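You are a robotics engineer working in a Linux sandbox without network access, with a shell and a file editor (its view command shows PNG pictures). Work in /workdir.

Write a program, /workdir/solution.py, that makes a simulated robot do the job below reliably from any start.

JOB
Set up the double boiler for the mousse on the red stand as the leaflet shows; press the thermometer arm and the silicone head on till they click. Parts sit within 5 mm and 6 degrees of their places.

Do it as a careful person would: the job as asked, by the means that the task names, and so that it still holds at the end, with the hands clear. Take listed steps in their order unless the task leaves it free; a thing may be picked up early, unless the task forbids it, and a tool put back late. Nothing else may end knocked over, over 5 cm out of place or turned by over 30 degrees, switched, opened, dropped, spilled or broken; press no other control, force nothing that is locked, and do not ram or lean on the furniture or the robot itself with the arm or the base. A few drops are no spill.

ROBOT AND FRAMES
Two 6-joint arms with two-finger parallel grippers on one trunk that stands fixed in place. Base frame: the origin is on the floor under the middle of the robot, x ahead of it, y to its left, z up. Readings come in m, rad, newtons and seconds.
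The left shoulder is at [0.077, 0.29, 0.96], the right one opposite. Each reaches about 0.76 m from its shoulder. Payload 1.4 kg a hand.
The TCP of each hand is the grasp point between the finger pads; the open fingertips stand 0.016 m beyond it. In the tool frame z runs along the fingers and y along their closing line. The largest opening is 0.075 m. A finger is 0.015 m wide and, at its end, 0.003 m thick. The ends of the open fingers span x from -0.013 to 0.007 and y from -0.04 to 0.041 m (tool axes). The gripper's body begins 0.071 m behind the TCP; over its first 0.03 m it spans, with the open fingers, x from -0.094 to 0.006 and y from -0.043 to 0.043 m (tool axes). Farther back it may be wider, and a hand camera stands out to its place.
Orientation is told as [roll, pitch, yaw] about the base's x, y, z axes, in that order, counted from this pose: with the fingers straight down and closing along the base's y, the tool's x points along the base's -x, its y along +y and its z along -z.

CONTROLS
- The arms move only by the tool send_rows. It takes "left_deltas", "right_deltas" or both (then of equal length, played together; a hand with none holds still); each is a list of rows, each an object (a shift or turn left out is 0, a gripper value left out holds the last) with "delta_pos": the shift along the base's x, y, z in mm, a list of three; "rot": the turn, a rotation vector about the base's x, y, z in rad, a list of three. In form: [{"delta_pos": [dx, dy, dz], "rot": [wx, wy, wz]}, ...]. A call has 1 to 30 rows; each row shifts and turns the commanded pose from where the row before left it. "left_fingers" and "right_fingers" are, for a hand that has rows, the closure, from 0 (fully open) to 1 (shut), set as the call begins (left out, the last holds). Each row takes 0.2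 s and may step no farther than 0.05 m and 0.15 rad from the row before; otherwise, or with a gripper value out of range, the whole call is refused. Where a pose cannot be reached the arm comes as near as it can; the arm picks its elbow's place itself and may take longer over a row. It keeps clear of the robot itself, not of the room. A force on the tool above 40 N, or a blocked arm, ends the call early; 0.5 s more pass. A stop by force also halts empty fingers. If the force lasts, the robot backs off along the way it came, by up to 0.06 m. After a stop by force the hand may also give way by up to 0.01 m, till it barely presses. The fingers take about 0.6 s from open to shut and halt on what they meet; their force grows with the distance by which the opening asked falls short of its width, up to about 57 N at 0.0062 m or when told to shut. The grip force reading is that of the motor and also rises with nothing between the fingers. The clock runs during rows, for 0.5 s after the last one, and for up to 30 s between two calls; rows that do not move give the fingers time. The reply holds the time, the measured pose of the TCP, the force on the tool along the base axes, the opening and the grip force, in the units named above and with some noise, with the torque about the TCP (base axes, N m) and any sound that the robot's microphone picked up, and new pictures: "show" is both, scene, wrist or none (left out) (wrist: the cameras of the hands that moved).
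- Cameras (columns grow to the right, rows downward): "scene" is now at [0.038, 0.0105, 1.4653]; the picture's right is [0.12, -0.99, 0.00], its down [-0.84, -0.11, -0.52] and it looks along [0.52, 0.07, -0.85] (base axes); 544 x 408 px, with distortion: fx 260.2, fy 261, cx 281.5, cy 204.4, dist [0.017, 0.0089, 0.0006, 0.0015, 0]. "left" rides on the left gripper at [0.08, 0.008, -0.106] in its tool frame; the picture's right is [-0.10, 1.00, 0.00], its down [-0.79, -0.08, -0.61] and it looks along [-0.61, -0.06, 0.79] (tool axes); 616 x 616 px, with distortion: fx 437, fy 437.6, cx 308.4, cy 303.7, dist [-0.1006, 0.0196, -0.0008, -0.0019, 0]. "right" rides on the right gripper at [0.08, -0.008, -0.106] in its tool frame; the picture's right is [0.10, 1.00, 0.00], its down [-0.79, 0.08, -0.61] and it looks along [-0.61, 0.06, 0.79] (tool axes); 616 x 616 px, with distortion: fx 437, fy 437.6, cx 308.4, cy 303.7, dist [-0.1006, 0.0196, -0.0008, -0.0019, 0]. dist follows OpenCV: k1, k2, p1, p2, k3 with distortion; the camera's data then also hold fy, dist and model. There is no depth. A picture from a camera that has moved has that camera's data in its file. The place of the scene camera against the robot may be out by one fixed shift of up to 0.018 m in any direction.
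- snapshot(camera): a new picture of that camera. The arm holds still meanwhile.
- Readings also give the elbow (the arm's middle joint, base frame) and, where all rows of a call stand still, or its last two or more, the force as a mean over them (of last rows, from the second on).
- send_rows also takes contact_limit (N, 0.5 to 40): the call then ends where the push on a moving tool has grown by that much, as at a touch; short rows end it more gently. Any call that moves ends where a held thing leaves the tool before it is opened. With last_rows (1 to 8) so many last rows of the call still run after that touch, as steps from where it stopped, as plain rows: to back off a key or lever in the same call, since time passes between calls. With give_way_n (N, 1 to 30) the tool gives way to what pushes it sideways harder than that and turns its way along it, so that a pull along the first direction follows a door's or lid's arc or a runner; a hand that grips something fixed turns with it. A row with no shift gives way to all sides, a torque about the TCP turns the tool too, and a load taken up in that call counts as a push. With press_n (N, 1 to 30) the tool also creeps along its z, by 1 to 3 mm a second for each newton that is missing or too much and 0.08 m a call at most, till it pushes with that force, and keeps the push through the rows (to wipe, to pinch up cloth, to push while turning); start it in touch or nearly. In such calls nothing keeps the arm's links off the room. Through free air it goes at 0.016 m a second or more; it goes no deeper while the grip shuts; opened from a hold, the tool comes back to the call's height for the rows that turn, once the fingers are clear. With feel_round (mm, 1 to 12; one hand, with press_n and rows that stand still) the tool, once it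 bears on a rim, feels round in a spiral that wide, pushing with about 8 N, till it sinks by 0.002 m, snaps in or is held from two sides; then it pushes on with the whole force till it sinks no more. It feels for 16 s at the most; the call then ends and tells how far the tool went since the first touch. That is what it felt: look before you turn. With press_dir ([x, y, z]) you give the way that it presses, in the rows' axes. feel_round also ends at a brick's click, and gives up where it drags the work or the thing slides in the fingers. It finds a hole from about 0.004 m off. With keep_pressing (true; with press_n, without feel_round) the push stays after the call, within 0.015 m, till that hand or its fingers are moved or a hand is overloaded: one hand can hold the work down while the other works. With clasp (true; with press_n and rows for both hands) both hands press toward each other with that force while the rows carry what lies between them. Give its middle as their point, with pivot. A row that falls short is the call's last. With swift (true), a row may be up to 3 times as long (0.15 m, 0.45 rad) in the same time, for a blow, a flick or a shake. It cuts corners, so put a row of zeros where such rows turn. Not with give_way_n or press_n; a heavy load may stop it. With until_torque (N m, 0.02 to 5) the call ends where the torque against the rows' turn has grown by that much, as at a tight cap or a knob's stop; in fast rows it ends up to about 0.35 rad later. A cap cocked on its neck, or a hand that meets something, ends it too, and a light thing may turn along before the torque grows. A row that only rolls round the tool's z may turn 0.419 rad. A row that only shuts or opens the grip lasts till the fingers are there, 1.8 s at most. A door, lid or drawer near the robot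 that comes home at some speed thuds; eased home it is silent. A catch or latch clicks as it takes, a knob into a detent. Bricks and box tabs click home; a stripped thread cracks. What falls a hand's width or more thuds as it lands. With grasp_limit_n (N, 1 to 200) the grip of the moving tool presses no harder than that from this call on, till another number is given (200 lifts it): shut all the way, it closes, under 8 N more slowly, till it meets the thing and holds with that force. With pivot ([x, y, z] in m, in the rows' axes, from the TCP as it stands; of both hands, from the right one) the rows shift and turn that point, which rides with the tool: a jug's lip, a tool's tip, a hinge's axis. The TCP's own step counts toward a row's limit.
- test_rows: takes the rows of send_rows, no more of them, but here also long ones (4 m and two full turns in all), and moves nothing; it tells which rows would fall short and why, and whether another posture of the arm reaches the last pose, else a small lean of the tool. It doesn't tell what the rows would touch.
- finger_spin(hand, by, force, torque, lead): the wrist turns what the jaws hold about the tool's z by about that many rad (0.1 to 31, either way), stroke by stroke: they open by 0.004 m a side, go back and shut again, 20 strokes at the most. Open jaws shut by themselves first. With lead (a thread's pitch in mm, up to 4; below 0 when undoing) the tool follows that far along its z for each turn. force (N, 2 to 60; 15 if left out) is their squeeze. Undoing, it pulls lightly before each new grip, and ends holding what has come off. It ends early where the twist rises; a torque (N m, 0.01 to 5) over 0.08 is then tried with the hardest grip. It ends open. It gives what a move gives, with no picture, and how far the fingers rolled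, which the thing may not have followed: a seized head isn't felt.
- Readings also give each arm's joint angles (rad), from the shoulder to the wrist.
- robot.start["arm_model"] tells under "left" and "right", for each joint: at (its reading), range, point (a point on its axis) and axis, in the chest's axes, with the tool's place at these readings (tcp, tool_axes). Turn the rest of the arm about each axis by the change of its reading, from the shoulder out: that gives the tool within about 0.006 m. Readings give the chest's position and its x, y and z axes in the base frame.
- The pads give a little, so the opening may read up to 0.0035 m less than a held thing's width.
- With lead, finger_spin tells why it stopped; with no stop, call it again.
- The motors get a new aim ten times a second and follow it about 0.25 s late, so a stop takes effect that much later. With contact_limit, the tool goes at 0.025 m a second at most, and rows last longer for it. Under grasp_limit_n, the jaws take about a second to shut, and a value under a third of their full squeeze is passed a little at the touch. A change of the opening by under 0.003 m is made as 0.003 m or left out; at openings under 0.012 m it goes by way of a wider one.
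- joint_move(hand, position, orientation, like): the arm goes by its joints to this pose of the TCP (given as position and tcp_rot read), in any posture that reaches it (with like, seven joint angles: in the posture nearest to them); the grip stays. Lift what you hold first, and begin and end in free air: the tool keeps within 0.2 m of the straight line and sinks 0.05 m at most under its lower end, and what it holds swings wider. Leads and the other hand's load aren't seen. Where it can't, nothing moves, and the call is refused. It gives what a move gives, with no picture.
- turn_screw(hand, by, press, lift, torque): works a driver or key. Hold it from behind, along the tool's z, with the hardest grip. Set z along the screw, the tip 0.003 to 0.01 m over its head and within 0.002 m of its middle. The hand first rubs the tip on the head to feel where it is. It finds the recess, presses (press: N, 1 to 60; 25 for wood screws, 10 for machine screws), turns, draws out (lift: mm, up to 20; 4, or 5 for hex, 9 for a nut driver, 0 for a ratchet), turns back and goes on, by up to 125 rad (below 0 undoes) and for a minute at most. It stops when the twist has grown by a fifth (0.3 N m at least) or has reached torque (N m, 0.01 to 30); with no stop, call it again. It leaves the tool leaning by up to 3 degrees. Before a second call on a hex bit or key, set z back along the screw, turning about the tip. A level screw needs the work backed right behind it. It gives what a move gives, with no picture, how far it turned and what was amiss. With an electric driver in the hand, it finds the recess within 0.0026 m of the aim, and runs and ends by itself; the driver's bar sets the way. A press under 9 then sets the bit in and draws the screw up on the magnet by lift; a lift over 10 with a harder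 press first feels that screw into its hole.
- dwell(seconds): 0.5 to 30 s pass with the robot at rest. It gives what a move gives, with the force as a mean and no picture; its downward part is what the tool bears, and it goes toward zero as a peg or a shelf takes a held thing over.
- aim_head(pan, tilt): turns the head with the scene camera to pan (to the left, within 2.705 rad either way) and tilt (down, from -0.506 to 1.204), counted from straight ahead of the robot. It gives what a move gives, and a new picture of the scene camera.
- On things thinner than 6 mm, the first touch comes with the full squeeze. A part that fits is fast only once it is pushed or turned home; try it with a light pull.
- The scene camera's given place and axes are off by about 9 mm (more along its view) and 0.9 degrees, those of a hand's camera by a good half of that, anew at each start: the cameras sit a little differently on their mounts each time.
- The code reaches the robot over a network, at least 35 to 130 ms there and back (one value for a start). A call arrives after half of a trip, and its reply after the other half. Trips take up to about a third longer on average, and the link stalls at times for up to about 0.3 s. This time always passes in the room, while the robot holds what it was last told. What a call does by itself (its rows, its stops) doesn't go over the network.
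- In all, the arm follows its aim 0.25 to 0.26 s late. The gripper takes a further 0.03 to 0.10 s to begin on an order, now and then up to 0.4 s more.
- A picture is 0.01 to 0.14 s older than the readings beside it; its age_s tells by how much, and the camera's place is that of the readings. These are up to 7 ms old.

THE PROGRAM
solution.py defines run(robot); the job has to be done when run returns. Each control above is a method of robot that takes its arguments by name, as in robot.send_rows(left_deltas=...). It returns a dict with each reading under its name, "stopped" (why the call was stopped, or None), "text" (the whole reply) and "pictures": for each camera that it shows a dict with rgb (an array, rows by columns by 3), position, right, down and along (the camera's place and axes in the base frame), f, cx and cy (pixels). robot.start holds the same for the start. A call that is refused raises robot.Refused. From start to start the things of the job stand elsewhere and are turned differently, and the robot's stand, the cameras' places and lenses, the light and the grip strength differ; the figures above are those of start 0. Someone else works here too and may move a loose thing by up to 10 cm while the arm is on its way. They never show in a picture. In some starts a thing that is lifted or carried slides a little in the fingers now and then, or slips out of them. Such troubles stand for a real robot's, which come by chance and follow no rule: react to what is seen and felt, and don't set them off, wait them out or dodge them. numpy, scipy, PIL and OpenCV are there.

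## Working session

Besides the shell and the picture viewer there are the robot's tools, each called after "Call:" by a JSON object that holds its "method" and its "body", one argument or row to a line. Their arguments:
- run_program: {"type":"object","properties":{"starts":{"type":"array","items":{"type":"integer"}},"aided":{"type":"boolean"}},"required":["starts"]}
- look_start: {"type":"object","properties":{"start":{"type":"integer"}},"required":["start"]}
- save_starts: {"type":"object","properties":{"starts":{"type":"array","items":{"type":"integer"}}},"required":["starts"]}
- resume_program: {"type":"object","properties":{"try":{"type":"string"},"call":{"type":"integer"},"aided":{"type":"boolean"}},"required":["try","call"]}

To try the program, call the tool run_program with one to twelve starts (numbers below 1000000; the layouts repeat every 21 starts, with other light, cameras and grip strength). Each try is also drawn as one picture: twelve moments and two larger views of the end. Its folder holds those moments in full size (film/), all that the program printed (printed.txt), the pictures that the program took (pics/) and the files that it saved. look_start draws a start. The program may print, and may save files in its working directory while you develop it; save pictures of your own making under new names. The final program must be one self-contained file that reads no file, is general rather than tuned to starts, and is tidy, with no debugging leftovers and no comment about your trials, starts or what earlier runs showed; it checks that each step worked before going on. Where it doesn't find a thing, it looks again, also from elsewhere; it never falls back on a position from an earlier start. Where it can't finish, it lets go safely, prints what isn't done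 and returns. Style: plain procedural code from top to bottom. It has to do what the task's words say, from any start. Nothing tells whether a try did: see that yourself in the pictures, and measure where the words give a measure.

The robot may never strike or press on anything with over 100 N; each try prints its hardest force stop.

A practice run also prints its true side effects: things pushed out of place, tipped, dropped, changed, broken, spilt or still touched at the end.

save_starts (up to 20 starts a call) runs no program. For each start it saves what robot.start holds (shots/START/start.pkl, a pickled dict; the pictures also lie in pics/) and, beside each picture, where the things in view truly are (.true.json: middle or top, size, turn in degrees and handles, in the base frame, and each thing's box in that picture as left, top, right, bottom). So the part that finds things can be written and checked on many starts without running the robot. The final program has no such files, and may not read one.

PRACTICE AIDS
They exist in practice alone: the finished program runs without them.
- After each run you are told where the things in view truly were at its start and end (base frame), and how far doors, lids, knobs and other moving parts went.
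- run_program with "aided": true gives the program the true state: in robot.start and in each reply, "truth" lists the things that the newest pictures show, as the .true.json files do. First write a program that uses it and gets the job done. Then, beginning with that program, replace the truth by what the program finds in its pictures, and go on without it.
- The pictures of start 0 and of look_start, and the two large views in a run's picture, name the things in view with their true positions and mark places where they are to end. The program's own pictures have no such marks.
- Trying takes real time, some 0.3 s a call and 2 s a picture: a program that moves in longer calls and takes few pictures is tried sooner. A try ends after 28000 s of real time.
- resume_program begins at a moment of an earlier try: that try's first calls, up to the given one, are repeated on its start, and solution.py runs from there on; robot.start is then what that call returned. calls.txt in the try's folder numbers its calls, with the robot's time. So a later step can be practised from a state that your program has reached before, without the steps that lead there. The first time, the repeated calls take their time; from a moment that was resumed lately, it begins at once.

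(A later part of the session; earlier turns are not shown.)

Call:
{"method": "run_program", "body": {
  "starts": [147,148,149,150,151,152,153,154,155,156,157,158]
}}

```text
start 147: the program ran to its end; ended at 1091 s after 532 calls; force stops 0; side effects: none; picture: runs/041_start147/film.png
truly, at the start (base frame, m): pot stand middle [0.584, 0.036, 0.821], turned -89.0 degrees; small steel pot middle [0.444, 0.349, 0.776], turned 135.0 degrees; small glass bowl middle [0.71, 0.372, 0.773], turned -86.0 degrees; chocolate chunk middle [0.367, -0.037, 0.748], turned -179.0 degrees; chocolate chunk middle [0.378, 0.022, 0.752], turned 34.0 degrees; chocolate chunk middle [0.422, -0.107, 0.752], turned -161.0 degrees; yolk cup middle [0.424, 0.135, 0.761], turned -91.0 degrees; beech spatula middle [0.545, -0.397, 0.763], turned -94.0 degrees; spatula handle middle [0.553, -0.337, 0.764], turned -94.0 degrees; dial thermometer middle [0.603, -0.191, 0.758], turned -176.0 degrees; silicone head middle [0.492, -0.262, 0.765], turned -94.0 degrees; thermometer arm middle [0.413, -0.154, 0.747], turned -180.0 degrees; chocolate platter middle [0.423, 0.0, 0.744], turned -90.0 degrees; door lever middle [0.239, 0.522, 1.021], turned to -0.0 degrees (shut 0.0, open 40.0); utensil rest middle [0.56, -0.329, 0.793], turned -94.0 degrees
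truly, at the end (base frame, m): pot stand middle [0.584, 0.036, 0.821], turned -89.0 degrees; small steel pot middle [0.584, 0.119, 0.784], turned 90.0 degrees; small glass bowl middle [0.584, 0.119, 0.815], turned -92.0 degrees; chocolate chunk middle [0.605, 0.107, 0.795], turned -120.0 degrees; chocolate chunk middle [0.579, 0.142, 0.795], turned -89.0 degrees; chocolate chunk middle [0.563, 0.107, 0.795], turned 119.0 degrees; yolk cup middle [0.543, -0.062, 0.769], turned -108.0 degrees; beech spatula middle [0.636, -0.03, 0.863], turned -86.0 degrees; spatula handle middle [0.637, -0.096, 0.837], turned -91.0 degrees; dial thermometer middle [0.583, 0.083, 0.867], turned 169.0 degrees; silicone head middle [0.637, -0.096, 0.936], turned -91.0 degrees; thermometer arm middle [0.583, 0.047, 0.897], turned -89.0 degrees; door lever middle [0.239, 0.522, 1.021], turned to -0.0 degrees (shut 0.0, open 40.0); utensil rest middle [0.56, -0.329, 0.793], turned -94.0 degrees
truly, parts that move: door lever turns from 0 (shut) to 40 (open) degrees: -0 at the start, -0 to -0 on the way, -0 at the end
the fingers did not get hold of the silicone head
The double boiler is set up.

start 148: the program ran to its end; ended at 957 s after 412 calls; force stops 0; side effects: none; picture: runs/041_start148/film.png
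truly, at the start (base frame, m): pot stand middle [0.466, -0.052, 0.821], turned -91.0 degrees; small steel pot middle [0.364, 0.303, 0.776], turned 79.0 degrees; small glass bowl middle [0.582, 0.264, 0.773], turned -170.0 degrees; chocolate chunk middle [0.32, -0.027, 0.756], turned -162.0 degrees; chocolate chunk middle [0.311, 0.055, 0.752], turned -115.0 degrees; chocolate chunk middle [0.33, -0.189, 0.748], turned 83.0 degrees; yolk cup middle [0.316, 0.132, 0.761], turned 33.0 degrees; beech spatula middle [0.413, -0.462, 0.763], turned -84.0 degrees; spatula handle middle [0.41, -0.402, 0.764], turned -84.0 degrees; dial thermometer middle [0.543, -0.322, 0.755], turned -178.0 degrees; silicone head middle [0.337, -0.339, 0.765], turned -84.0 degrees; thermometer arm middle [0.434, -0.328, 0.755], turned -174.0 degrees; utensil rest middle [0.415, -0.393, 0.793], turned -84.0 degrees; chocolate platter middle [0.323, -0.05, 0.744], turned -90.0 degrees; door lever middle [0.139, 0.472, 1.021], turned to -0.0 degrees (shut 0.0, open 40.0)
truly, at the end (base frame, m): pot stand middle [0.466, -0.052, 0.821], turned -91.0 degrees; small steel pot middle [0.468, 0.032, 0.784], turned -90.0 degrees; small glass bowl middle [0.468, 0.031, 0.815], turned 164.0 degrees; chocolate chunk middle [0.447, 0.019, 0.795], turned -60.0 degrees; chocolate chunk middle [0.488, 0.02, 0.795], turned 150.0 degrees; chocolate chunk middle [0.468, 0.054, 0.795], turned 88.0 degrees; yolk cup middle [0.425, -0.149, 0.769], turned 11.0 degrees; beech spatula middle [0.517, -0.119, 0.863], turned -93.0 degrees; spatula handle middle [0.516, -0.185, 0.837], turned -91.0 degrees; dial thermometer middle [0.468, -0.004, 0.867], turned -123.0 degrees; silicone head middle [0.516, -0.184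, 0.936], turned -88.0 degrees; thermometer arm middle [0.466, -0.041, 0.897], turned -91.0 degrees; door lever middle [0.139, 0.472, 1.021], turned to -0.0 degrees (shut 0.0, open 40.0); utensil rest middle [0.415, -0.393, 0.793], turned -84.0 degrees
truly, parts that move: door lever turns from 0 (shut) to 40 (open) degrees: -0 at the start, -0 to -0 on the way, -0 at the end
the thermometer arm slipped out of the fingers
the thermometer slipped out of the fingers
The double boiler is set up.

start 149: the program ran to its end; ended at 889 s after 394 calls; force stops 0; side effects: none; picture: runs/041_start149/film.png
truly, at the start (base frame, m): pot stand middle [0.472, -0.023, 0.821], turned -91.0 degrees; small steel pot middle [0.321, 0.339, 0.776], turned 77.0 degrees; small glass bowl middle [0.719, 0.347, 0.773], turned -140.0 degrees; chocolate chunk middle [0.32, -0.16, 0.748], turned -144.0 degrees; chocolate chunk middle [0.31, 0.037, 0.756], turned -100.0 degrees; chocolate chunk middle [0.289, -0.047, 0.753], turned 15.0 degrees; yolk cup middle [0.307, 0.159, 0.761], turned 128.0 degrees; beech spatula middle [0.417, -0.402, 0.763], turned -91.0 degrees; spatula handle middle [0.422, -0.342, 0.764], turned -91.0 degrees; dial thermometer middle [0.466, -0.252, 0.755], turned 140.0 degrees; silicone head middle [0.357, -0.27, 0.765], turned -91.0 degrees; thermometer arm middle [0.661, -0.327, 0.747], turned -137.0 degrees; chocolate platter middle [0.321, -0.009, 0.744], turned -79.0 degrees; utensil rest middle [0.428, -0.334, 0.793], turned -91.0 degrees; double boiler leaflet middle [0.733, -0.028, 0.873], turned -91.0 degrees
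truly, at the end (base frame, m): pot stand middle [0.472, -0.023, 0.821], turned -91.0 degrees; small steel pot middle [0.473, 0.06, 0.784], turned -91.0 degrees; small glass bowl middle [0.473, 0.059, 0.815], turned -135.0 degrees; chocolate chunk middle [0.473, 0.083, 0.795], turned 178.0 degrees; chocolate chunk middle [0.492, 0.049, 0.795], turned -32.0 degrees; chocolate chunk middle [0.453, 0.049, 0.795], turned 119.0 degrees; yolk cup middle [0.43, -0.119, 0.769], turned 114.0 degrees; beech spatula middle [0.523, -0.09, 0.863], turned -93.0 degrees; spatula handle middle [0.525, -0.155, 0.837], turned -91.0 degrees; dial thermometer middle [0.471, 0.025, 0.867], turned 174.0 degrees; silicone head middle [0.528, -0.155, 0.936], turned -88.0 degrees; thermometer arm middle [0.472, -0.011, 0.897], turned -90.0 degrees; door lever middle [0.139, 0.522, 1.021], turned to -0.0 degrees (shut 0.0, open 40.0); utensil rest middle [0.428, -0.334, 0.793], turned -91.0 degrees
truly, parts that move: door lever turns from 0 (shut) to 40 (open) degrees: -0 at the start, -0 to -0 on the way, -0 at the end
The double boiler is set up.

start 150: the program ran to its end; ended at 987 s after 463 calls; force stops 0; side effects: none; picture: runs/041_start150/film.png
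truly, at the start (base frame, m): pot stand middle [0.523, 0.042, 0.821], turned -90.0 degrees; small steel pot middle [0.4, 0.393, 0.776], turned -95.0 degrees; small glass bowl middle [0.623, 0.362, 0.773], turned -90.0 degrees; chocolate chunk middle [0.398, -0.113, 0.748], turned -21.0 degrees; chocolate chunk middle [0.644, 0.126, 0.748], turned -89.0 degrees; chocolate chunk middle [0.332, 0.074, 0.753], turned 61.0 degrees; yolk cup middle [0.365, 0.211, 0.761], turned -98.0 degrees; beech spatula middle [0.506, -0.359, 0.763], turned -84.0 degrees; spatula handle middle [0.504, -0.299, 0.764], turned -84.0 degrees; dial thermometer middle [0.526, -0.239, 0.759], turned 77.0 degrees; silicone head middle [0.431, -0.235, 0.765], turned -84.0 degrees; thermometer arm middle [0.33, -0.239, 0.747], turned -88.0 degrees; chocolate platter middle [0.373, 0.05, 0.744], turned -90.0 degrees; utensil rest middle [0.509, -0.29, 0.793], turned -84.0 degrees; door lever middle [0.189, 0.572, 1.021], turned to -0.0 degrees (shut 0.0, open 40.0)
truly, at the end (base frame, m): pot stand middle [0.523, 0.042, 0.821], turned -90.0 degrees; small steel pot middle [0.523, 0.126, 0.784], turned 91.0 degrees; small glass bowl middle [0.524, 0.125, 0.815], turned -101.0 degrees; chocolate chunk middle [0.523, 0.148, 0.795], turned -91.0 degrees; chocolate chunk middle [0.546, 0.112, 0.795], turned -31.0 degrees; chocolate chunk middle [0.505, 0.113, 0.795], turned -149.0 degrees; yolk cup middle [0.481, -0.055, 0.769], turned -137.0 degrees; beech spatula middle [0.575, -0.026, 0.863], turned -88.0 degrees; spatula handle middle [0.575, -0.09, 0.837], turned -93.0 degrees; dial thermometer middle [0.525, 0.089, 0.867], turned 22.0 degrees; silicone head middle [0.575, -0.09, 0.936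], turned -93.0 degrees; thermometer arm middle [0.523, 0.053, 0.897], turned -91.0 degrees; door lever middle [0.189, 0.572, 1.021], turned to -0.0 degrees (shut 0.0, open 40.0); utensil rest middle [0.509, -0.29, 0.793], turned -84.0 degrees
truly, parts that move: door lever turns from 0 (shut) to 40 (open) degrees: -0 at the start, -0 to -0 on the way, -0 at the end
the thermometer arm is not where it was
the thermometer is not where it was
The double boiler is set up.

start 151: the program ran to its end; ended at 1005 s after 443 calls; force stops 0; side effects: none; picture: runs/041_start151/film.png
truly, at the start (base frame, m): pot stand middle [0.48, 0.068, 0.821], turned -90.0 degrees; small steel pot middle [0.369, 0.451, 0.776], turned -39.0 degrees; small glass bowl middle [0.597, 0.413, 0.773], turned -6.0 degrees; chocolate chunk middle [0.351, -0.096, 0.748], turned 89.0 degrees; chocolate chunk middle [0.348, 0.219, 0.748], turned 3.0 degrees; chocolate chunk middle [0.321, 0.174, 0.756], turned -87.0 degrees; yolk cup middle [0.313, 0.281, 0.761], turned -93.0 degrees; beech spatula middle [0.514, -0.312, 0.763], turned -91.0 degrees; spatula handle middle [0.501, -0.254, 0.764], turned -108.0 degrees; dial thermometer middle [0.66, -0.206, 0.755], turned -74.0 degrees; silicone head middle [0.455, -0.179, 0.765], turned -91.0 degrees; thermometer arm middle [0.552, -0.182, 0.755], turned 179.0 degrees; chocolate platter middle [0.323, 0.1, 0.744], turned -90.0 degrees; utensil rest middle [0.526, -0.244, 0.793], turned -91.0 degrees; double boiler leaflet middle [0.721, 0.097, 0.873], turned -92.0 degrees
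truly, at the end (base frame, m): pot stand middle [0.48, 0.068, 0.821], turned -90.0 degrees; small steel pot middle [0.481, 0.153, 0.784], turned -91.0 degrees; small glass bowl middle [0.482, 0.151, 0.815], turned -21.0 degrees; chocolate chunk middle [0.46, 0.139, 0.795], turned -151.0 degrees; chocolate chunk middle [0.481, 0.175, 0.795], turned -1.0 degrees; chocolate chunk middle [0.5, 0.139, 0.795], turned -30.0 degrees; yolk cup middle [0.439, -0.03, 0.769], turned -157.0 degrees; beech spatula middle [0.532, 0.001, 0.863], turned -93.0 degrees; spatula handle middle [0.531, -0.065, 0.837], turned -91.0 degrees; dial thermometer middle [0.48, 0.117, 0.867], turned -103.0 degrees; silicone head middle [0.531, -0.065, 0.936], turned -88.0 degrees; thermometer arm middle [0.48, 0.08, 0.897], turned -90.0 degrees; door lever middle [0.139, 0.622, 1.021], turned to -0.0 degrees (shut 0.0, open 40.0); utensil rest middle [0.526, -0.244, 0.793], turned -91.0 degrees
truly, parts that move: door lever turns from 0 (shut) to 40 (open) degrees: -0 at the start, -0 to -0 on the way, -0 at the end
The double boiler is set up.

start 152: the program ran to its end; ended at 1049 s after 468 calls; force stops 0; side effects: none; picture: runs/041_start152/film.png
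truly, at the start (base frame, m): pot stand middle [0.549, 0.037, 0.821], turned -93.0 degrees; small steel pot middle [0.41, 0.443, 0.776], turned -177.0 degrees; small glass bowl middle [0.654, 0.392, 0.773], turned -56.0 degrees; chocolate chunk middle [0.405, 0.133, 0.753], turned -11.0 degrees; chocolate chunk middle [0.385, 0.027, 0.756], turned -11.0 degrees; chocolate chunk middle [0.384, -0.12, 0.748], turned -27.0 degrees; yolk cup middle [0.435, 0.276, 0.761], turned -68.0 degrees; beech spatula middle [0.46, -0.347, 0.763], turned -91.0 degrees; spatula handle middle [0.465, -0.287, 0.764], turned -91.0 degrees; dial thermometer middle [0.602, -0.288, 0.755], turned 123.0 degrees; silicone head middle [0.4, -0.215, 0.765], turned -91.0 degrees; thermometer arm middle [0.498, -0.217, 0.755], turned 179.0 degrees; chocolate platter middle [0.366, 0.076, 0.744], turned -90.0 degrees; utensil rest middle [0.471, -0.279, 0.793], turned -91.0 degrees; door lever middle [0.189, 0.572, 1.021], turned to -0.0 degrees (shut 0.0, open 40.0)
truly, at the end (base frame, m): pot stand middle [0.549, 0.037, 0.821], turned -93.0 degrees; small steel pot middle [0.554, 0.121, 0.784], turned 88.0 degrees; small glass bowl middle [0.555, 0.12, 0.815], turned -77.0 degrees; chocolate chunk middle [0.531, 0.109, 0.795], turned 27.0 degrees; chocolate chunk middle [0.575, 0.108, 0.795], turned 56.0 degrees; chocolate chunk middle [0.555, 0.143, 0.795], turned -93.0 degrees; yolk cup middle [0.503, -0.057, 0.769], turned -16.0 degrees; beech spatula middle [0.598, -0.032, 0.863], turned -96.0 degrees; spatula handle middle [0.594, -0.096, 0.837], turned -92.0 degrees; dial thermometer middle [0.552, 0.085, 0.867], turned 158.0 degrees; silicone head middle [0.594, -0.096, 0.936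], turned -90.0 degrees; thermometer arm middle [0.55, 0.049, 0.897], turned -93.0 degrees; door lever middle [0.189, 0.572, 1.021], turned to -0.0 degrees (shut 0.0, open 40.0); utensil rest middle [0.471, -0.279, 0.793], turned -91.0 degrees
truly, parts that move: door lever turns from 0 (shut) to 40 (open) degrees: -0 at the start, -0 to -0 on the way, -0 at the end
the thermometer arm is not where it was
The double boiler is set up.

start 153: the program ran to its end; ended at 1071 s after 481 calls; force stops 0; side effects: none; picture: runs/041_start153/film.png
truly, at the start (base frame, m): pot stand middle [0.603, 0.102, 0.821], turned -92.0 degrees; small steel pot middle [0.44, 0.44, 0.776], turned 33.0 degrees; small glass bowl middle [0.694, 0.436, 0.773], turned -5.0 degrees; chocolate chunk middle [0.471, 0.248, 0.748], turned 3.0 degrees; chocolate chunk middle [0.388, -0.028, 0.748], turned -142.0 degrees; chocolate chunk middle [0.407, 0.142, 0.756], turned 172.0 degrees; yolk cup middle [0.405, 0.28, 0.761], turned -171.0 degrees; beech spatula middle [0.508, -0.284, 0.763], turned -90.0 degrees; spatula handle middle [0.512, -0.227, 0.764], turned -92.0 degrees; dial thermometer middle [0.531, -0.198, 0.808], turned 10.0 degrees; silicone head middle [0.446, -0.153, 0.765], turned -90.0 degrees; thermometer arm middle [0.741, -0.298, 0.747], turned -150.0 degrees; chocolate platter middle [0.431, 0.108, 0.744], turned -80.0 degrees; door lever middle [0.239, 0.622, 1.021], turned to -0.0 degrees (shut 0.0, open 40.0); utensil rest middle [0.518, -0.216, 0.793], turned -90.0 degrees
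truly, at the end (base frame, m): pot stand middle [0.606, 0.153, 0.821], turned -92.0 degrees; small steel pot middle [0.608, 0.235, 0.784], turned -93.0 degrees; small glass bowl middle [0.607, 0.234, 0.815], turned -8.0 degrees; chocolate chunk middle [0.631, 0.221, 0.795], turned -33.0 degrees; chocolate chunk middle [0.587, 0.225, 0.795], turned -63.0 degrees; chocolate chunk middle [0.611, 0.259, 0.795], turned -93.0 degrees; yolk cup middle [0.562, 0.057, 0.769], turned -116.0 degrees; beech spatula middle [0.655, 0.084, 0.863], turned -95.0 degrees; spatula handle middle [0.653, 0.02, 0.837], turned -90.0 degrees; dial thermometer middle [0.607, 0.201, 0.867], turned -135.0 degrees; silicone head middle [0.654, 0.02, 0.936], turned -89.0 degrees; thermometer arm middle [0.606, 0.164, 0.897], turned -92.0 degrees; door lever middle [0.239, 0.622, 1.021], turned to -0.0 degrees (shut 0.0, open 40.0); utensil rest middle [0.518, -0.216, 0.793], turned -90.0 degrees
truly, parts that move: door lever turns from 0 (shut) to 40 (open) degrees: -0 at the start, -0 to -0 on the way, -0 at the end
the thermometer lies differently
The double boiler is set up.

start 154: the program ran to its end; ended at 932 s after 421 calls; force stops 0; side effects: none; picture: runs/041_start154/film.png
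truly, at the start (base frame, m): pot stand middle [0.477, 0.028, 0.821], turned -90.0 degrees; small steel pot middle [0.324, 0.447, 0.776], turned -74.0 degrees; small glass bowl middle [0.641, 0.381, 0.773], turned -177.0 degrees; chocolate chunk middle [0.596, 0.105, 0.748], turned -58.0 degrees; chocolate chunk middle [0.341, -0.15, 0.748], turned 165.0 degrees; chocolate chunk middle [0.297, 0.175, 0.748], turned 163.0 degrees; yolk cup middle [0.442, 0.285, 0.761], turned -14.0 degrees; beech spatula middle [0.406, -0.363, 0.763], turned -89.0 degrees; spatula handle middle [0.409, -0.303, 0.764], turned -89.0 degrees; dial thermometer middle [0.446, -0.224, 0.759], turned -66.0 degrees; silicone head middle [0.341, -0.233, 0.765], turned -89.0 degrees; thermometer arm middle [0.633, -0.23, 0.747], turned 116.0 degrees; chocolate platter middle [0.343, 0.033, 0.744], turned -91.0 degrees; utensil rest middle [0.414, -0.295, 0.793], turned -89.0 degrees; door lever middle [0.139, 0.572, 1.021], turned to -0.0 degrees (shut 0.0, open 40.0); double boiler leaflet middle [0.727, 0.05, 0.873], turned -90.0 degrees
truly, at the end (base frame, m): pot stand middle [0.477, 0.028, 0.821], turned -90.0 degrees; small steel pot middle [0.477, 0.111, 0.784], turned 89.0 degrees; small glass bowl middle [0.479, 0.111, 0.815], turned 117.0 degrees; chocolate chunk middle [0.457, 0.099, 0.795], turned 29.0 degrees; chocolate chunk middle [0.478, 0.133, 0.795], turned 88.0 degrees; chocolate chunk middle [0.499, 0.098, 0.795], turned -122.0 degrees; yolk cup middle [0.435, -0.069, 0.769], turned 2.0 degrees; beech spatula middle [0.529, -0.039, 0.863], turned -88.0 degrees; spatula handle middle [0.528, -0.105, 0.837], turned -92.0 degrees; dial thermometer middle [0.477, 0.077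, 0.867], turned 131.0 degrees; silicone head middle [0.528, -0.105, 0.936], turned -93.0 degrees; thermometer arm middle [0.477, 0.039, 0.897], turned -90.0 degrees; door lever middle [0.139, 0.572, 1.021], turned to -0.0 degrees (shut 0.0, open 40.0); utensil rest middle [0.414, -0.295, 0.793], turned -89.0 degrees
truly, parts that move: door lever turns from 0 (shut) to 40 (open) degrees: -0 at the start, -0 to -0 on the way, -0 at the end
The double boiler is set up.

start 155: the program ran to its end; ended at 922 s after 386 calls; force stops 0; side effects: none; picture: runs/041_start155/film.png
truly, at the start (base frame, m): pot stand middle [0.472, -0.018, 0.821], turned -92.0 degrees; small steel pot middle [0.388, 0.315, 0.776], turned -93.0 degrees; small glass bowl middle [0.665, 0.294, 0.773], turned 87.0 degrees; chocolate chunk middle [0.272, 0.29, 0.748], turned -11.0 degrees; chocolate chunk middle [0.336, -0.21, 0.748], turned 138.0 degrees; chocolate chunk middle [0.324, -0.149, 0.748], turned 14.0 degrees; yolk cup middle [0.29, 0.131, 0.761], turned -75.0 degrees; beech spatula middle [0.396, -0.471, 0.763], turned -92.0 degrees; spatula handle middle [0.403, -0.412, 0.764], turned -92.0 degrees; dial thermometer middle [0.542, -0.341, 0.755], turned 85.0 degrees; silicone head middle [0.34, -0.338, 0.765], turned -92.0 degrees; thermometer arm middle [0.438, -0.342, 0.755], turned 178.0 degrees; chocolate platter middle [0.316, -0.017, 0.744], turned -98.0 degrees; utensil rest middle [0.409, -0.404, 0.793], turned -92.0 degrees; door lever middle [0.139, 0.472, 1.021], turned to -0.0 degrees (shut 0.0, open 40.0); double boiler leaflet middle [0.691, -0.054, 0.873], turned -88.0 degrees
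truly, at the end (base frame, m): pot stand middle [0.472, -0.018, 0.821], turned -92.0 degrees; small steel pot middle [0.474, 0.065, 0.784], turned 88.0 degrees; small glass bowl middle [0.475, 0.064, 0.815], turned 81.0 degrees; chocolate chunk middle [0.495, 0.052, 0.795], turned -122.0 degrees; chocolate chunk middle [0.475, 0.088, 0.795], turned 88.0 degrees; chocolate chunk middle [0.452, 0.053, 0.795], turned 118.0 degrees; yolk cup middle [0.427, -0.114, 0.769], turned -112.0 degrees; beech spatula middle [0.522, -0.087, 0.863], turned -90.0 degrees; spatula handle middle [0.52, -0.152, 0.837], turned -91.0 degrees; dial thermometer middle [0.472, 0.03, 0.867], turned -124.0 degrees; silicone head middle [0.52, -0.152, 0.936], turned -89.0 degrees; thermometer arm middle [0.472, -0.007, 0.897], turned -92.0 degrees; door lever middle [0.139, 0.472, 1.021], turned to -0.0 degrees (shut 0.0, open 40.0); utensil rest middle [0.409, -0.404, 0.793], turned -92.0 degrees
truly, parts that move: door lever turns from 0 (shut) to 40 (open) degrees: -0 at the start, -0 to -0 on the way, -0 at the end
The double boiler is set up.

start 156: the program ran to its end; ended at 1045 s after 460 calls; force stops 0; side effects: none; picture: runs/041_start156/film.png
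truly, at the start (base frame, m): pot stand middle [0.521, 0.05, 0.821], turned -91.0 degrees; small steel pot middle [0.426, 0.368, 0.776], turned -86.0 degrees; small glass bowl middle [0.605, 0.367, 0.773], turned -96.0 degrees; chocolate chunk middle [0.374, 0.1, 0.756], turned 87.0 degrees; chocolate chunk middle [0.332, 0.003, 0.752], turned -70.0 degrees; chocolate chunk middle [0.368, -0.161, 0.748], turned 168.0 degrees; yolk cup middle [0.384, 0.196, 0.761], turned -68.0 degrees; beech spatula middle [0.562, -0.37, 0.763], turned -93.0 degrees; spatula handle middle [0.569, -0.31, 0.764], turned -93.0 degrees; dial thermometer middle [0.708, -0.292, 0.755], turned -104.0 degrees; silicone head middle [0.507, -0.235, 0.765], turned -93.0 degrees; thermometer arm middle [0.386, -0.021, 0.755], turned -79.0 degrees; chocolate platter middle [0.377, 0.029, 0.744], turned -90.0 degrees; utensil rest middle [0.576, -0.302, 0.793], turned -93.0 degrees; double boiler leaflet middle [0.757, 0.052, 0.873], turned -93.0 degrees
truly, at the end (base frame, m): pot stand middle [0.521, 0.05, 0.821], turned -91.0 degrees; small steel pot middle [0.523, 0.132, 0.784], turned 89.0 degrees; small glass bowl middle [0.523, 0.13, 0.815], turned -112.0 degrees; chocolate chunk middle [0.522, 0.156, 0.795], turned 89.0 degrees; chocolate chunk middle [0.502, 0.12, 0.795], turned 120.0 degrees; chocolate chunk middle [0.543, 0.121, 0.795], turned 148.0 degrees; yolk cup middle [0.479, -0.047, 0.769], turned -99.0 degrees; beech spatula middle [0.572, -0.017, 0.863], turned -94.0 degrees; spatula handle middle [0.571, -0.083, 0.837], turned -88.0 degrees; dial thermometer middle [0.521, 0.097, 0.867], turned -172.0 degrees; silicone head middle [0.571, -0.083, 0.936], turned -88.0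 degrees; thermometer arm middle [0.521, 0.061, 0.897], turned -91.0 degrees
truly, parts that move: door lever turns from 0 (shut) to 40 (open) degrees: -0 at the start, -0 to -0 on the way, -0 at the end
The double boiler is set up.

start 157: the program ran to its end; ended at 1060 s after 466 calls; force stops 0; side effects: none; picture: runs/041_start157/film.png
truly, at the start (base frame, m): pot stand middle [0.565, 0.039, 0.821], turned -93.0 degrees; small steel pot middle [0.418, 0.425, 0.776], turned 176.0 degrees; small glass bowl middle [0.636, 0.412, 0.773], turned -1.0 degrees; chocolate chunk middle [0.363, -0.001, 0.753], turned -92.0 degrees; chocolate chunk middle [0.368, 0.152, 0.756], turned -16.0 degrees; chocolate chunk middle [0.343, -0.063, 0.748], turned -60.0 degrees; yolk cup middle [0.379, 0.231, 0.761], turned -67.0 degrees; beech spatula middle [0.466, -0.358, 0.763], turned -87.0 degrees; spatula handle middle [0.466, -0.298, 0.764], turned -87.0 degrees; dial thermometer middle [0.708, -0.229, 0.751], turned -131.0 degrees; silicone head middle [0.396, -0.231, 0.765], turned -87.0 degrees; thermometer arm middle [0.494, -0.225, 0.755], turned -177.0 degrees; chocolate platter middle [0.39, 0.07, 0.744], turned -80.0 degrees; utensil rest middle [0.472, -0.29, 0.793], turned -87.0 degrees
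truly, at the end (base frame, m): pot stand middle [0.565, 0.039, 0.821], turned -93.0 degrees; small steel pot middle [0.57, 0.121, 0.784], turned 89.0 degrees; small glass bowl middle [0.571, 0.12, 0.815], turned -21.0 degrees; chocolate chunk middle [0.57, 0.144, 0.795], turned -92.0 degrees; chocolate chunk middle [0.547, 0.111, 0.795], turned 116.0 degrees; chocolate chunk middle [0.589, 0.108, 0.795], turned -33.0 degrees; yolk cup middle [0.52, -0.056, 0.769], turned -28.0 degrees; beech spatula middle [0.614, -0.03, 0.863], turned -90.0 degrees; spatula handle middle [0.61, -0.096, 0.837], turned -94.0 degrees; dial thermometer middle [0.567, 0.087, 0.867], turned 177.0 degrees; silicone head middle [0.611, -0.096, 0.936], turned -94.0 degrees; thermometer arm middle [0.565, 0.05, 0.897], turned -93.0 degrees; door lever middle [0.189, 0.572, 1.021], turned to -0.0 degrees (shut 0.0, open 40.0); utensil rest middle [0.473, -0.294, 0.793], turned -86.0 degrees
truly, parts that move: door lever turns from 0 (shut) to 40 (open) degrees: -0 at the start, -0 to -0 on the way, -0 at the end
the cup is not where it was
the fingers did not get hold of the thermometer arm
the fingers did not get hold of the thermometer
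The double boiler is set up.

start 158: the program ran to its end; ended at 916 s after 410 calls; force stops 0; side effects: none; picture: runs/041_start158/film.png
truly, at the start (base frame, m): pot stand middle [0.483, -0.008, 0.821], turned -90.0 degrees; small steel pot middle [0.362, 0.345, 0.776], turned -90.0 degrees; small glass bowl middle [0.59, 0.337, 0.773], turned -142.0 degrees; chocolate chunk middle [0.356, -0.027, 0.756], turned 23.0 degrees; chocolate chunk middle [0.339, -0.153, 0.748], turned -2.0 degrees; chocolate chunk middle [0.279, 0.115, 0.748], turned 123.0 degrees; yolk cup middle [0.347, 0.161, 0.761], turned 154.0 degrees; beech spatula middle [0.458, -0.398, 0.763], turned -89.0 degrees; spatula handle middle [0.461, -0.338, 0.764], turned -89.0 degrees; dial thermometer middle [0.522, -0.223, 0.759], turned 171.0 degrees; silicone head middle [0.394, -0.268, 0.765], turned -89.0 degrees; thermometer arm middle [0.626, -0.348, 0.751], turned 107.0 degrees; chocolate platter middle [0.338, -0.027, 0.744], turned -84.0 degrees; utensil rest middle [0.467, -0.33, 0.793], turned -89.0 degrees; double boiler leaflet middle [0.727, 0.0, 0.873], turned -90.0 degrees
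truly, at the end (base frame, m): pot stand middle [0.483, -0.008, 0.821], turned -90.0 degrees; small steel pot middle [0.481, 0.074, 0.784], turned 90.0 degrees; small glass bowl middle [0.483, 0.072, 0.815], turned -161.0 degrees; chocolate chunk middle [0.46, 0.064, 0.795], turned 120.0 degrees; chocolate chunk middle [0.483, 0.099, 0.795], turned 0.0 degrees; chocolate chunk middle [0.505, 0.061, 0.795], turned -120.0 degrees; yolk cup middle [0.443, -0.106, 0.769], turned 146.0 degrees; beech spatula middle [0.535, -0.074, 0.863], turned -93.0 degrees; spatula handle middle [0.535, -0.141, 0.837], turned -88.0 degrees; dial thermometer middle [0.482, 0.039, 0.867], turned 170.0 degrees; silicone head middle [0.535, -0.14, 0.936], turned -87.0 degrees; thermometer arm middle [0.483, 0.003, 0.897], turned -90.0 degrees; door lever middle [0.139, 0.522, 1.021], turned to -0.0 degrees (shut 0.0, open 40.0); utensil rest middle [0.467, -0.33, 0.793], turned -89.0 degrees
truly, parts that move: door lever turns from 0 (shut) to 40 (open) degrees: -0 at the start, -0 to -0 on the way, -0 at the end
the thermometer arm lies differently
The double boiler is set up.
```

```bash
cd /workdir/runs/041_start148; ls; ls film; cat printed.txt; head -5 calls.txt | cut -c1-250; ls pics | wc -l; ls pics | tail -4; python3 -c "
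from PIL import Image
import glob
for f in sorted(glob.glob('film/*.png'))[-3:]+['film.png']: print(f,Image.open(f).size)"
```

```text
calls.txt
film
film.png
pics
printed.txt
solution.py
00_0s.png
01_48s.png
02_89s.png
03_167s.png
04_245s.png
05_302s.png
06_388s.png
07_467s.png
08_605s.png
09_737s.png
10_900s.png
11_957s.png
the thermometer arm slipped out of the fingers
the thermometer slipped out of the fingers
The double boiler is set up.
1 1.5 s joint_move
2 2.2 s joint_move
3 6.8 s send_rows
4 9.4 s send_rows
5 10.2 s send_rows
320
444_left.json
444_left.png
447_right.json
447_right.png
film/09_737s.png (640, 400)
film/10_900s.png (640, 400)
film/11_957s.png (640, 400)
film.png (1280, 1000)
```

View /workdir/runs/041_start153/film.png

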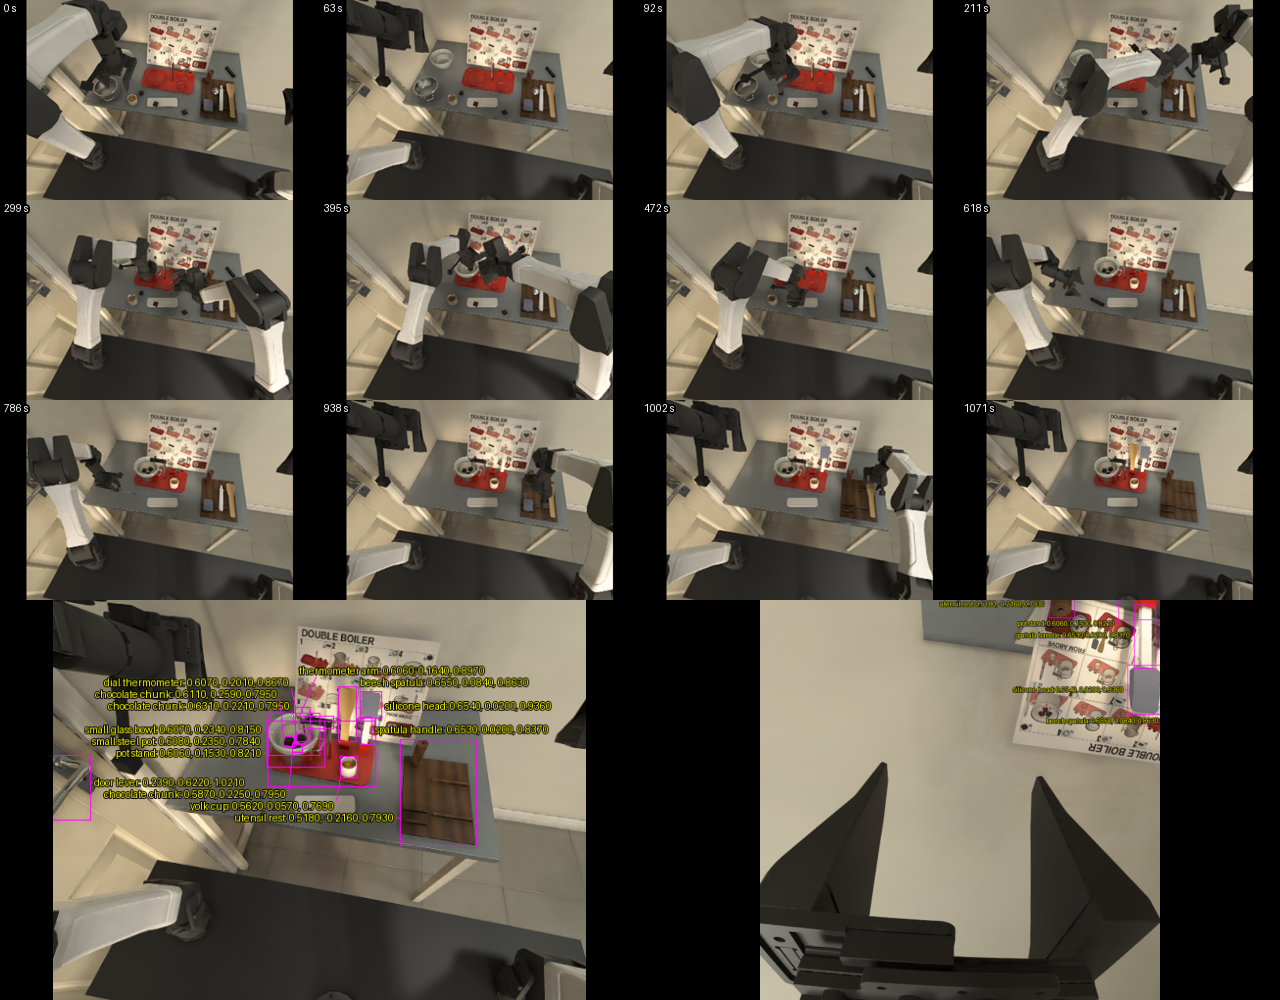

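```bash
cd /workdir/dev; cat > ends.py <<'EOF'
# true end poses copied from run_program replies (mm, deg): stand pot bowl c c c cup beech handle therm head arm
import numpy as np,sys
Z=[821,784,815,795,795,795,769,863,837,867,936,897]
N='pot bowl c c c cup beech handle therm head arm'.split()
PL=[(0,82.5),(0,82.5),None,None,None,(-40.8,-97.4),(52,-67.5),(52,-132.5),(0,47.5),(52,-132.5),(0,10.8)]
SYM=[180,0,90,90,90,0,180,180,0,180,360]
rot=lambda a:np.array([[np.cos(a),-np.sin(a)],[np.sin(a),np.cos(a)]])
for l in open(sys.argv[1]):
    s,*v=l.replace('|',' ').split(); v=np.array(v,float).reshape(12,4)
    R=rot(np.radians(v[0,3]+90)); out=[];W=[]
    for n,p,sy,z,t in zip(N,PL,SYM,Z[1:],v[1:]):
        c=R.T@(t[:2]-v[0,:2]); a=t[3]-v[0,3]
        if p is None:
            k=min([-120,120,0],key=lambda k:np.linalg.norm(c-rot(np.radians(k))@[0,24]-[0,82.5])); p=rot(np.radians(k))@[0,24]+[0,82.5]; a-=k
        e=np.linalg.norm([*(c-p),t[2]-z]); a=abs((a+sy/2)%sy-sy/2) if sy else 0
        out.append(f'{n} {e:.1f}/{a:.0f}');W.append((e,a))
    print(s,'worst %.1f mm %.0f deg |'%tuple(np.max(W,0)),*out)
EOF
cat > ends41.txt <<'EOF'
147 584 36 821 -89|584 119 784 90|584 119 815 -92|605 107 795 -120|579 142 795 -89|563 107 795 119|543 -62 769 -108|636 -30 863 -86|637 -96 837 -91|583 83 867 169|637 -96 936 -91|583 47 897 -89
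148 466 -52 821 -91|468 32 784 -90|468 31 815 164|447 19 795 -60|488 20 795 150|468 54 795 88|425 -149 769 11|517 -119 863 -93|516 -185 837 -91|468 -4 867 -123|516 -184 936 -88|466 -41 897 -91
149 472 -23 821 -91|473 60 784 -91|473 59 815 -135|473 83 795 178|492 49 795 -32|453 49 795 119|430 -119 769 114|523 -90 863 -93|525 -155 837 -91|471 25 867 174|528 -155 936 -88|472 -11 897 -90
150 523 42 821 -90|523 126 784 91|524 125 815 -101|523 148 795 -91|546 112 795 -31|505 113 795 -149|481 -55 769 -137|575 -26 863 -88|575 -90 837 -93|525 89 867 22|575 -90 936 -93|523 53 897 -91
151 480 68 821 -90|481 153 784 -91|482 151 815 -21|460 139 795 -151|481 175 795 -1|500 139 795 -30|439 -30 769 -157|532 1 863 -93|531 -65 837 -91|480 117 867 -103|531 -65 936 -88|480 80 897 -90
152 549 37 821 -93|554 121 784 88|555 120 815 -77|531 109 795 27|575 108 795 56|555 143 795 -93|503 -57 769 -16|598 -32 863 -96|594 -96 837 -92|552 85 867 158|594 -96 936 -90|550 49 897 -93
153 606 153 821 -92|608 235 784 -93|607 234 815 -8|631 221 795 -33|587 225 795 -63|611 259 795 -93|562 57 769 -116|655 84 863 -95|653 20 837 -90|607 201 867 -135|654 20 936 -89|606 164 897 -92
154 477 28 821 -90|477 111 784 89|479 111 815 117|457 99 795 29|478 133 795 88|499 98 795 -122|435 -69 769 2|529 -39 863 -88|528 -105 837 -92|477 77 867 131|528 -105 936 -93|477 39 897 -90
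155 472 -18 821 -92|474 65 784 88|475 64 815 81|495 52 795 -122|475 88 795 88|452 53 795 118|427 -114 769 -112|522 -87 863 -90|520 -152 837 -91|472 30 867 -124|520 -152 936 -89|472 -7 897 -92
156 521 50 821 -91|523 132 784 89|523 130 815 -112|522 156 795 89|502 120 795 120|543 121 795 148|479 -47 769 -99|572 -17 863 -94|571 -83 837 -88|521 97 867 -172|571 -83 936 -88|521 61 897 -91
157 565 39 821 -93|570 121 784 89|571 120 815 -21|570 144 795 -92|547 111 795 116|589 108 795 -33|520 -56 769 -28|614 -30 863 -90|610 -96 837 -94|567 87 867 177|611 -96 936 -94|565 50 897 -93
158 483 -8 821 -90|481 74 784 90|483 72 815 -161|460 64 795 120|483 99 795 0|505 61 795 -120|443 -106 769 146|535 -74 863 -93|535 -141 837 -88|482 39 867 170|535 -140 936 -87|483 3 897 -90
EOF
python3 ends.py ends41.txt
python3 - <<'EOF'
from PIL import Image, ImageDraw
import glob
M=Image.new('RGB',(1600,990))
for i,s in enumerate(range(147,159)):
    f=sorted(glob.glob(f'/workdir/runs/041_start{s}/film/*.png'))[-1]
    im=Image.open(f).convert('RGB').crop((150,10,550,340)); ImageDraw.Draw(im).text((4,4),str(s),fill='yellow'); M.paste(im,(i%4*400,i//4*330))
M.save('v.jpg',quality=92)
EOF
ls /workdir/runs/041_start153/pics | grep scene.png | tr '\n' ' '
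```

```text
147 worst 3.2 mm 3 deg | pot 1.5/1 bowl 1.5/0 c 1.5/1 c 3.2/0 c 1.3/2 cup 1.9/0 beech 1.3/3 handle 1.4/2 therm 0.5/0 head 1.4/2 arm 0.8/0
148 worst 1.9 mm 3 deg | pot 1.6/1 bowl 0.8/0 c 0.6/1 c 1.9/1 c 0.5/1 cup 1.5/0 beech 1.4/2 handle 0.5/0 therm 1.3/0 head 1.4/3 arm 0.3/0
149 worst 6.5 mm 3 deg | pot 0.7/0 bowl 0.7/0 c 1.0/1 c 2.7/1 c 1.3/0 cup 0.8/0 beech 1.4/2 handle 3.6/0 therm 1.9/0 head 6.5/3 arm 1.2/1
150 worst 2.8 mm 3 deg | pot 1.5/1 bowl 1.1/0 c 0.5/1 c 2.3/1 c 2.8/1 cup 1.3/0 beech 0.5/2 handle 0.5/3 therm 2.1/0 head 0.5/3 arm 0.2/1
151 worst 2.7 mm 3 deg | pot 2.7/1 bowl 2.1/0 c 0.9/1 c 1.1/1 c 0.9/0 cup 0.6/0 beech 0.5/3 handle 1.1/1 therm 1.5/0 head 1.1/2 arm 1.2/0
152 worst 2.3 mm 3 deg | pot 1.8/1 bowl 1.8/0 c 1.1/0 c 2.3/1 c 0.6/0 cup 1.1/0 beech 1.3/3 handle 2.0/1 therm 0.8/0 head 2.0/3 arm 1.3/0
153 worst 2.5 mm 3 deg | pot 1.0/1 bowl 2.4/0 c 2.5/1 c 1.1/1 c 1.4/1 cup 0.2/0 beech 0.7/3 handle 1.3/2 therm 0.8/0 head 1.4/3 arm 0.4/0
154 worst 2.1 mm 3 deg | pot 0.5/1 bowl 2.1/0 c 0.9/1 c 1.8/2 c 1.3/2 cup 1.3/0 beech 0.5/2 handle 1.1/2 therm 1.5/0 head 1.1/3 arm 0.2/0
155 worst 1.7 mm 3 deg | pot 1.0/0 bowl 0.5/0 c 0.4/0 c 0.8/0 c 1.7/0 cup 0.8/0 beech 0.5/2 handle 0.7/1 therm 1.7/0 head 0.7/3 arm 0.4/0
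156 worst 2.5 mm 3 deg | pot 0.7/0 bowl 2.5/0 c 1.0/0 c 1.0/1 c 0.9/1 cup 0.6/0 beech 1.4/3 handle 0.5/3 therm 1.0/0 head 0.5/3 arm 0.3/0
157 worst 2.2 mm 3 deg | pot 0.8/2 bowl 2.2/0 c 1.5/1 c 1.1/1 c 0.5/0 cup 0.9/0 beech 1.3/3 handle 0.0/1 therm 0.7/0 head 1.0/1 arm 0.6/0
158 worst 2.7 mm 3 deg | pot 2.1/0 bowl 2.5/0 c 2.7/0 c 0.5/0 c 1.9/0 cup 1.0/0 beech 1.5/3 handle 0.5/2 therm 1.1/0 head 0.5/3 arm 0.2/0
000_scene.png 006_scene.png 071_scene.png 113_scene.png 140_scene.png 167_scene.png 199_scene.png 227_scene.png 256_scene.png 278_scene.png 336_scene.png 357_scene.png 398_scene.png 422_scene.png 460_scene.png 492_scene.png 
```

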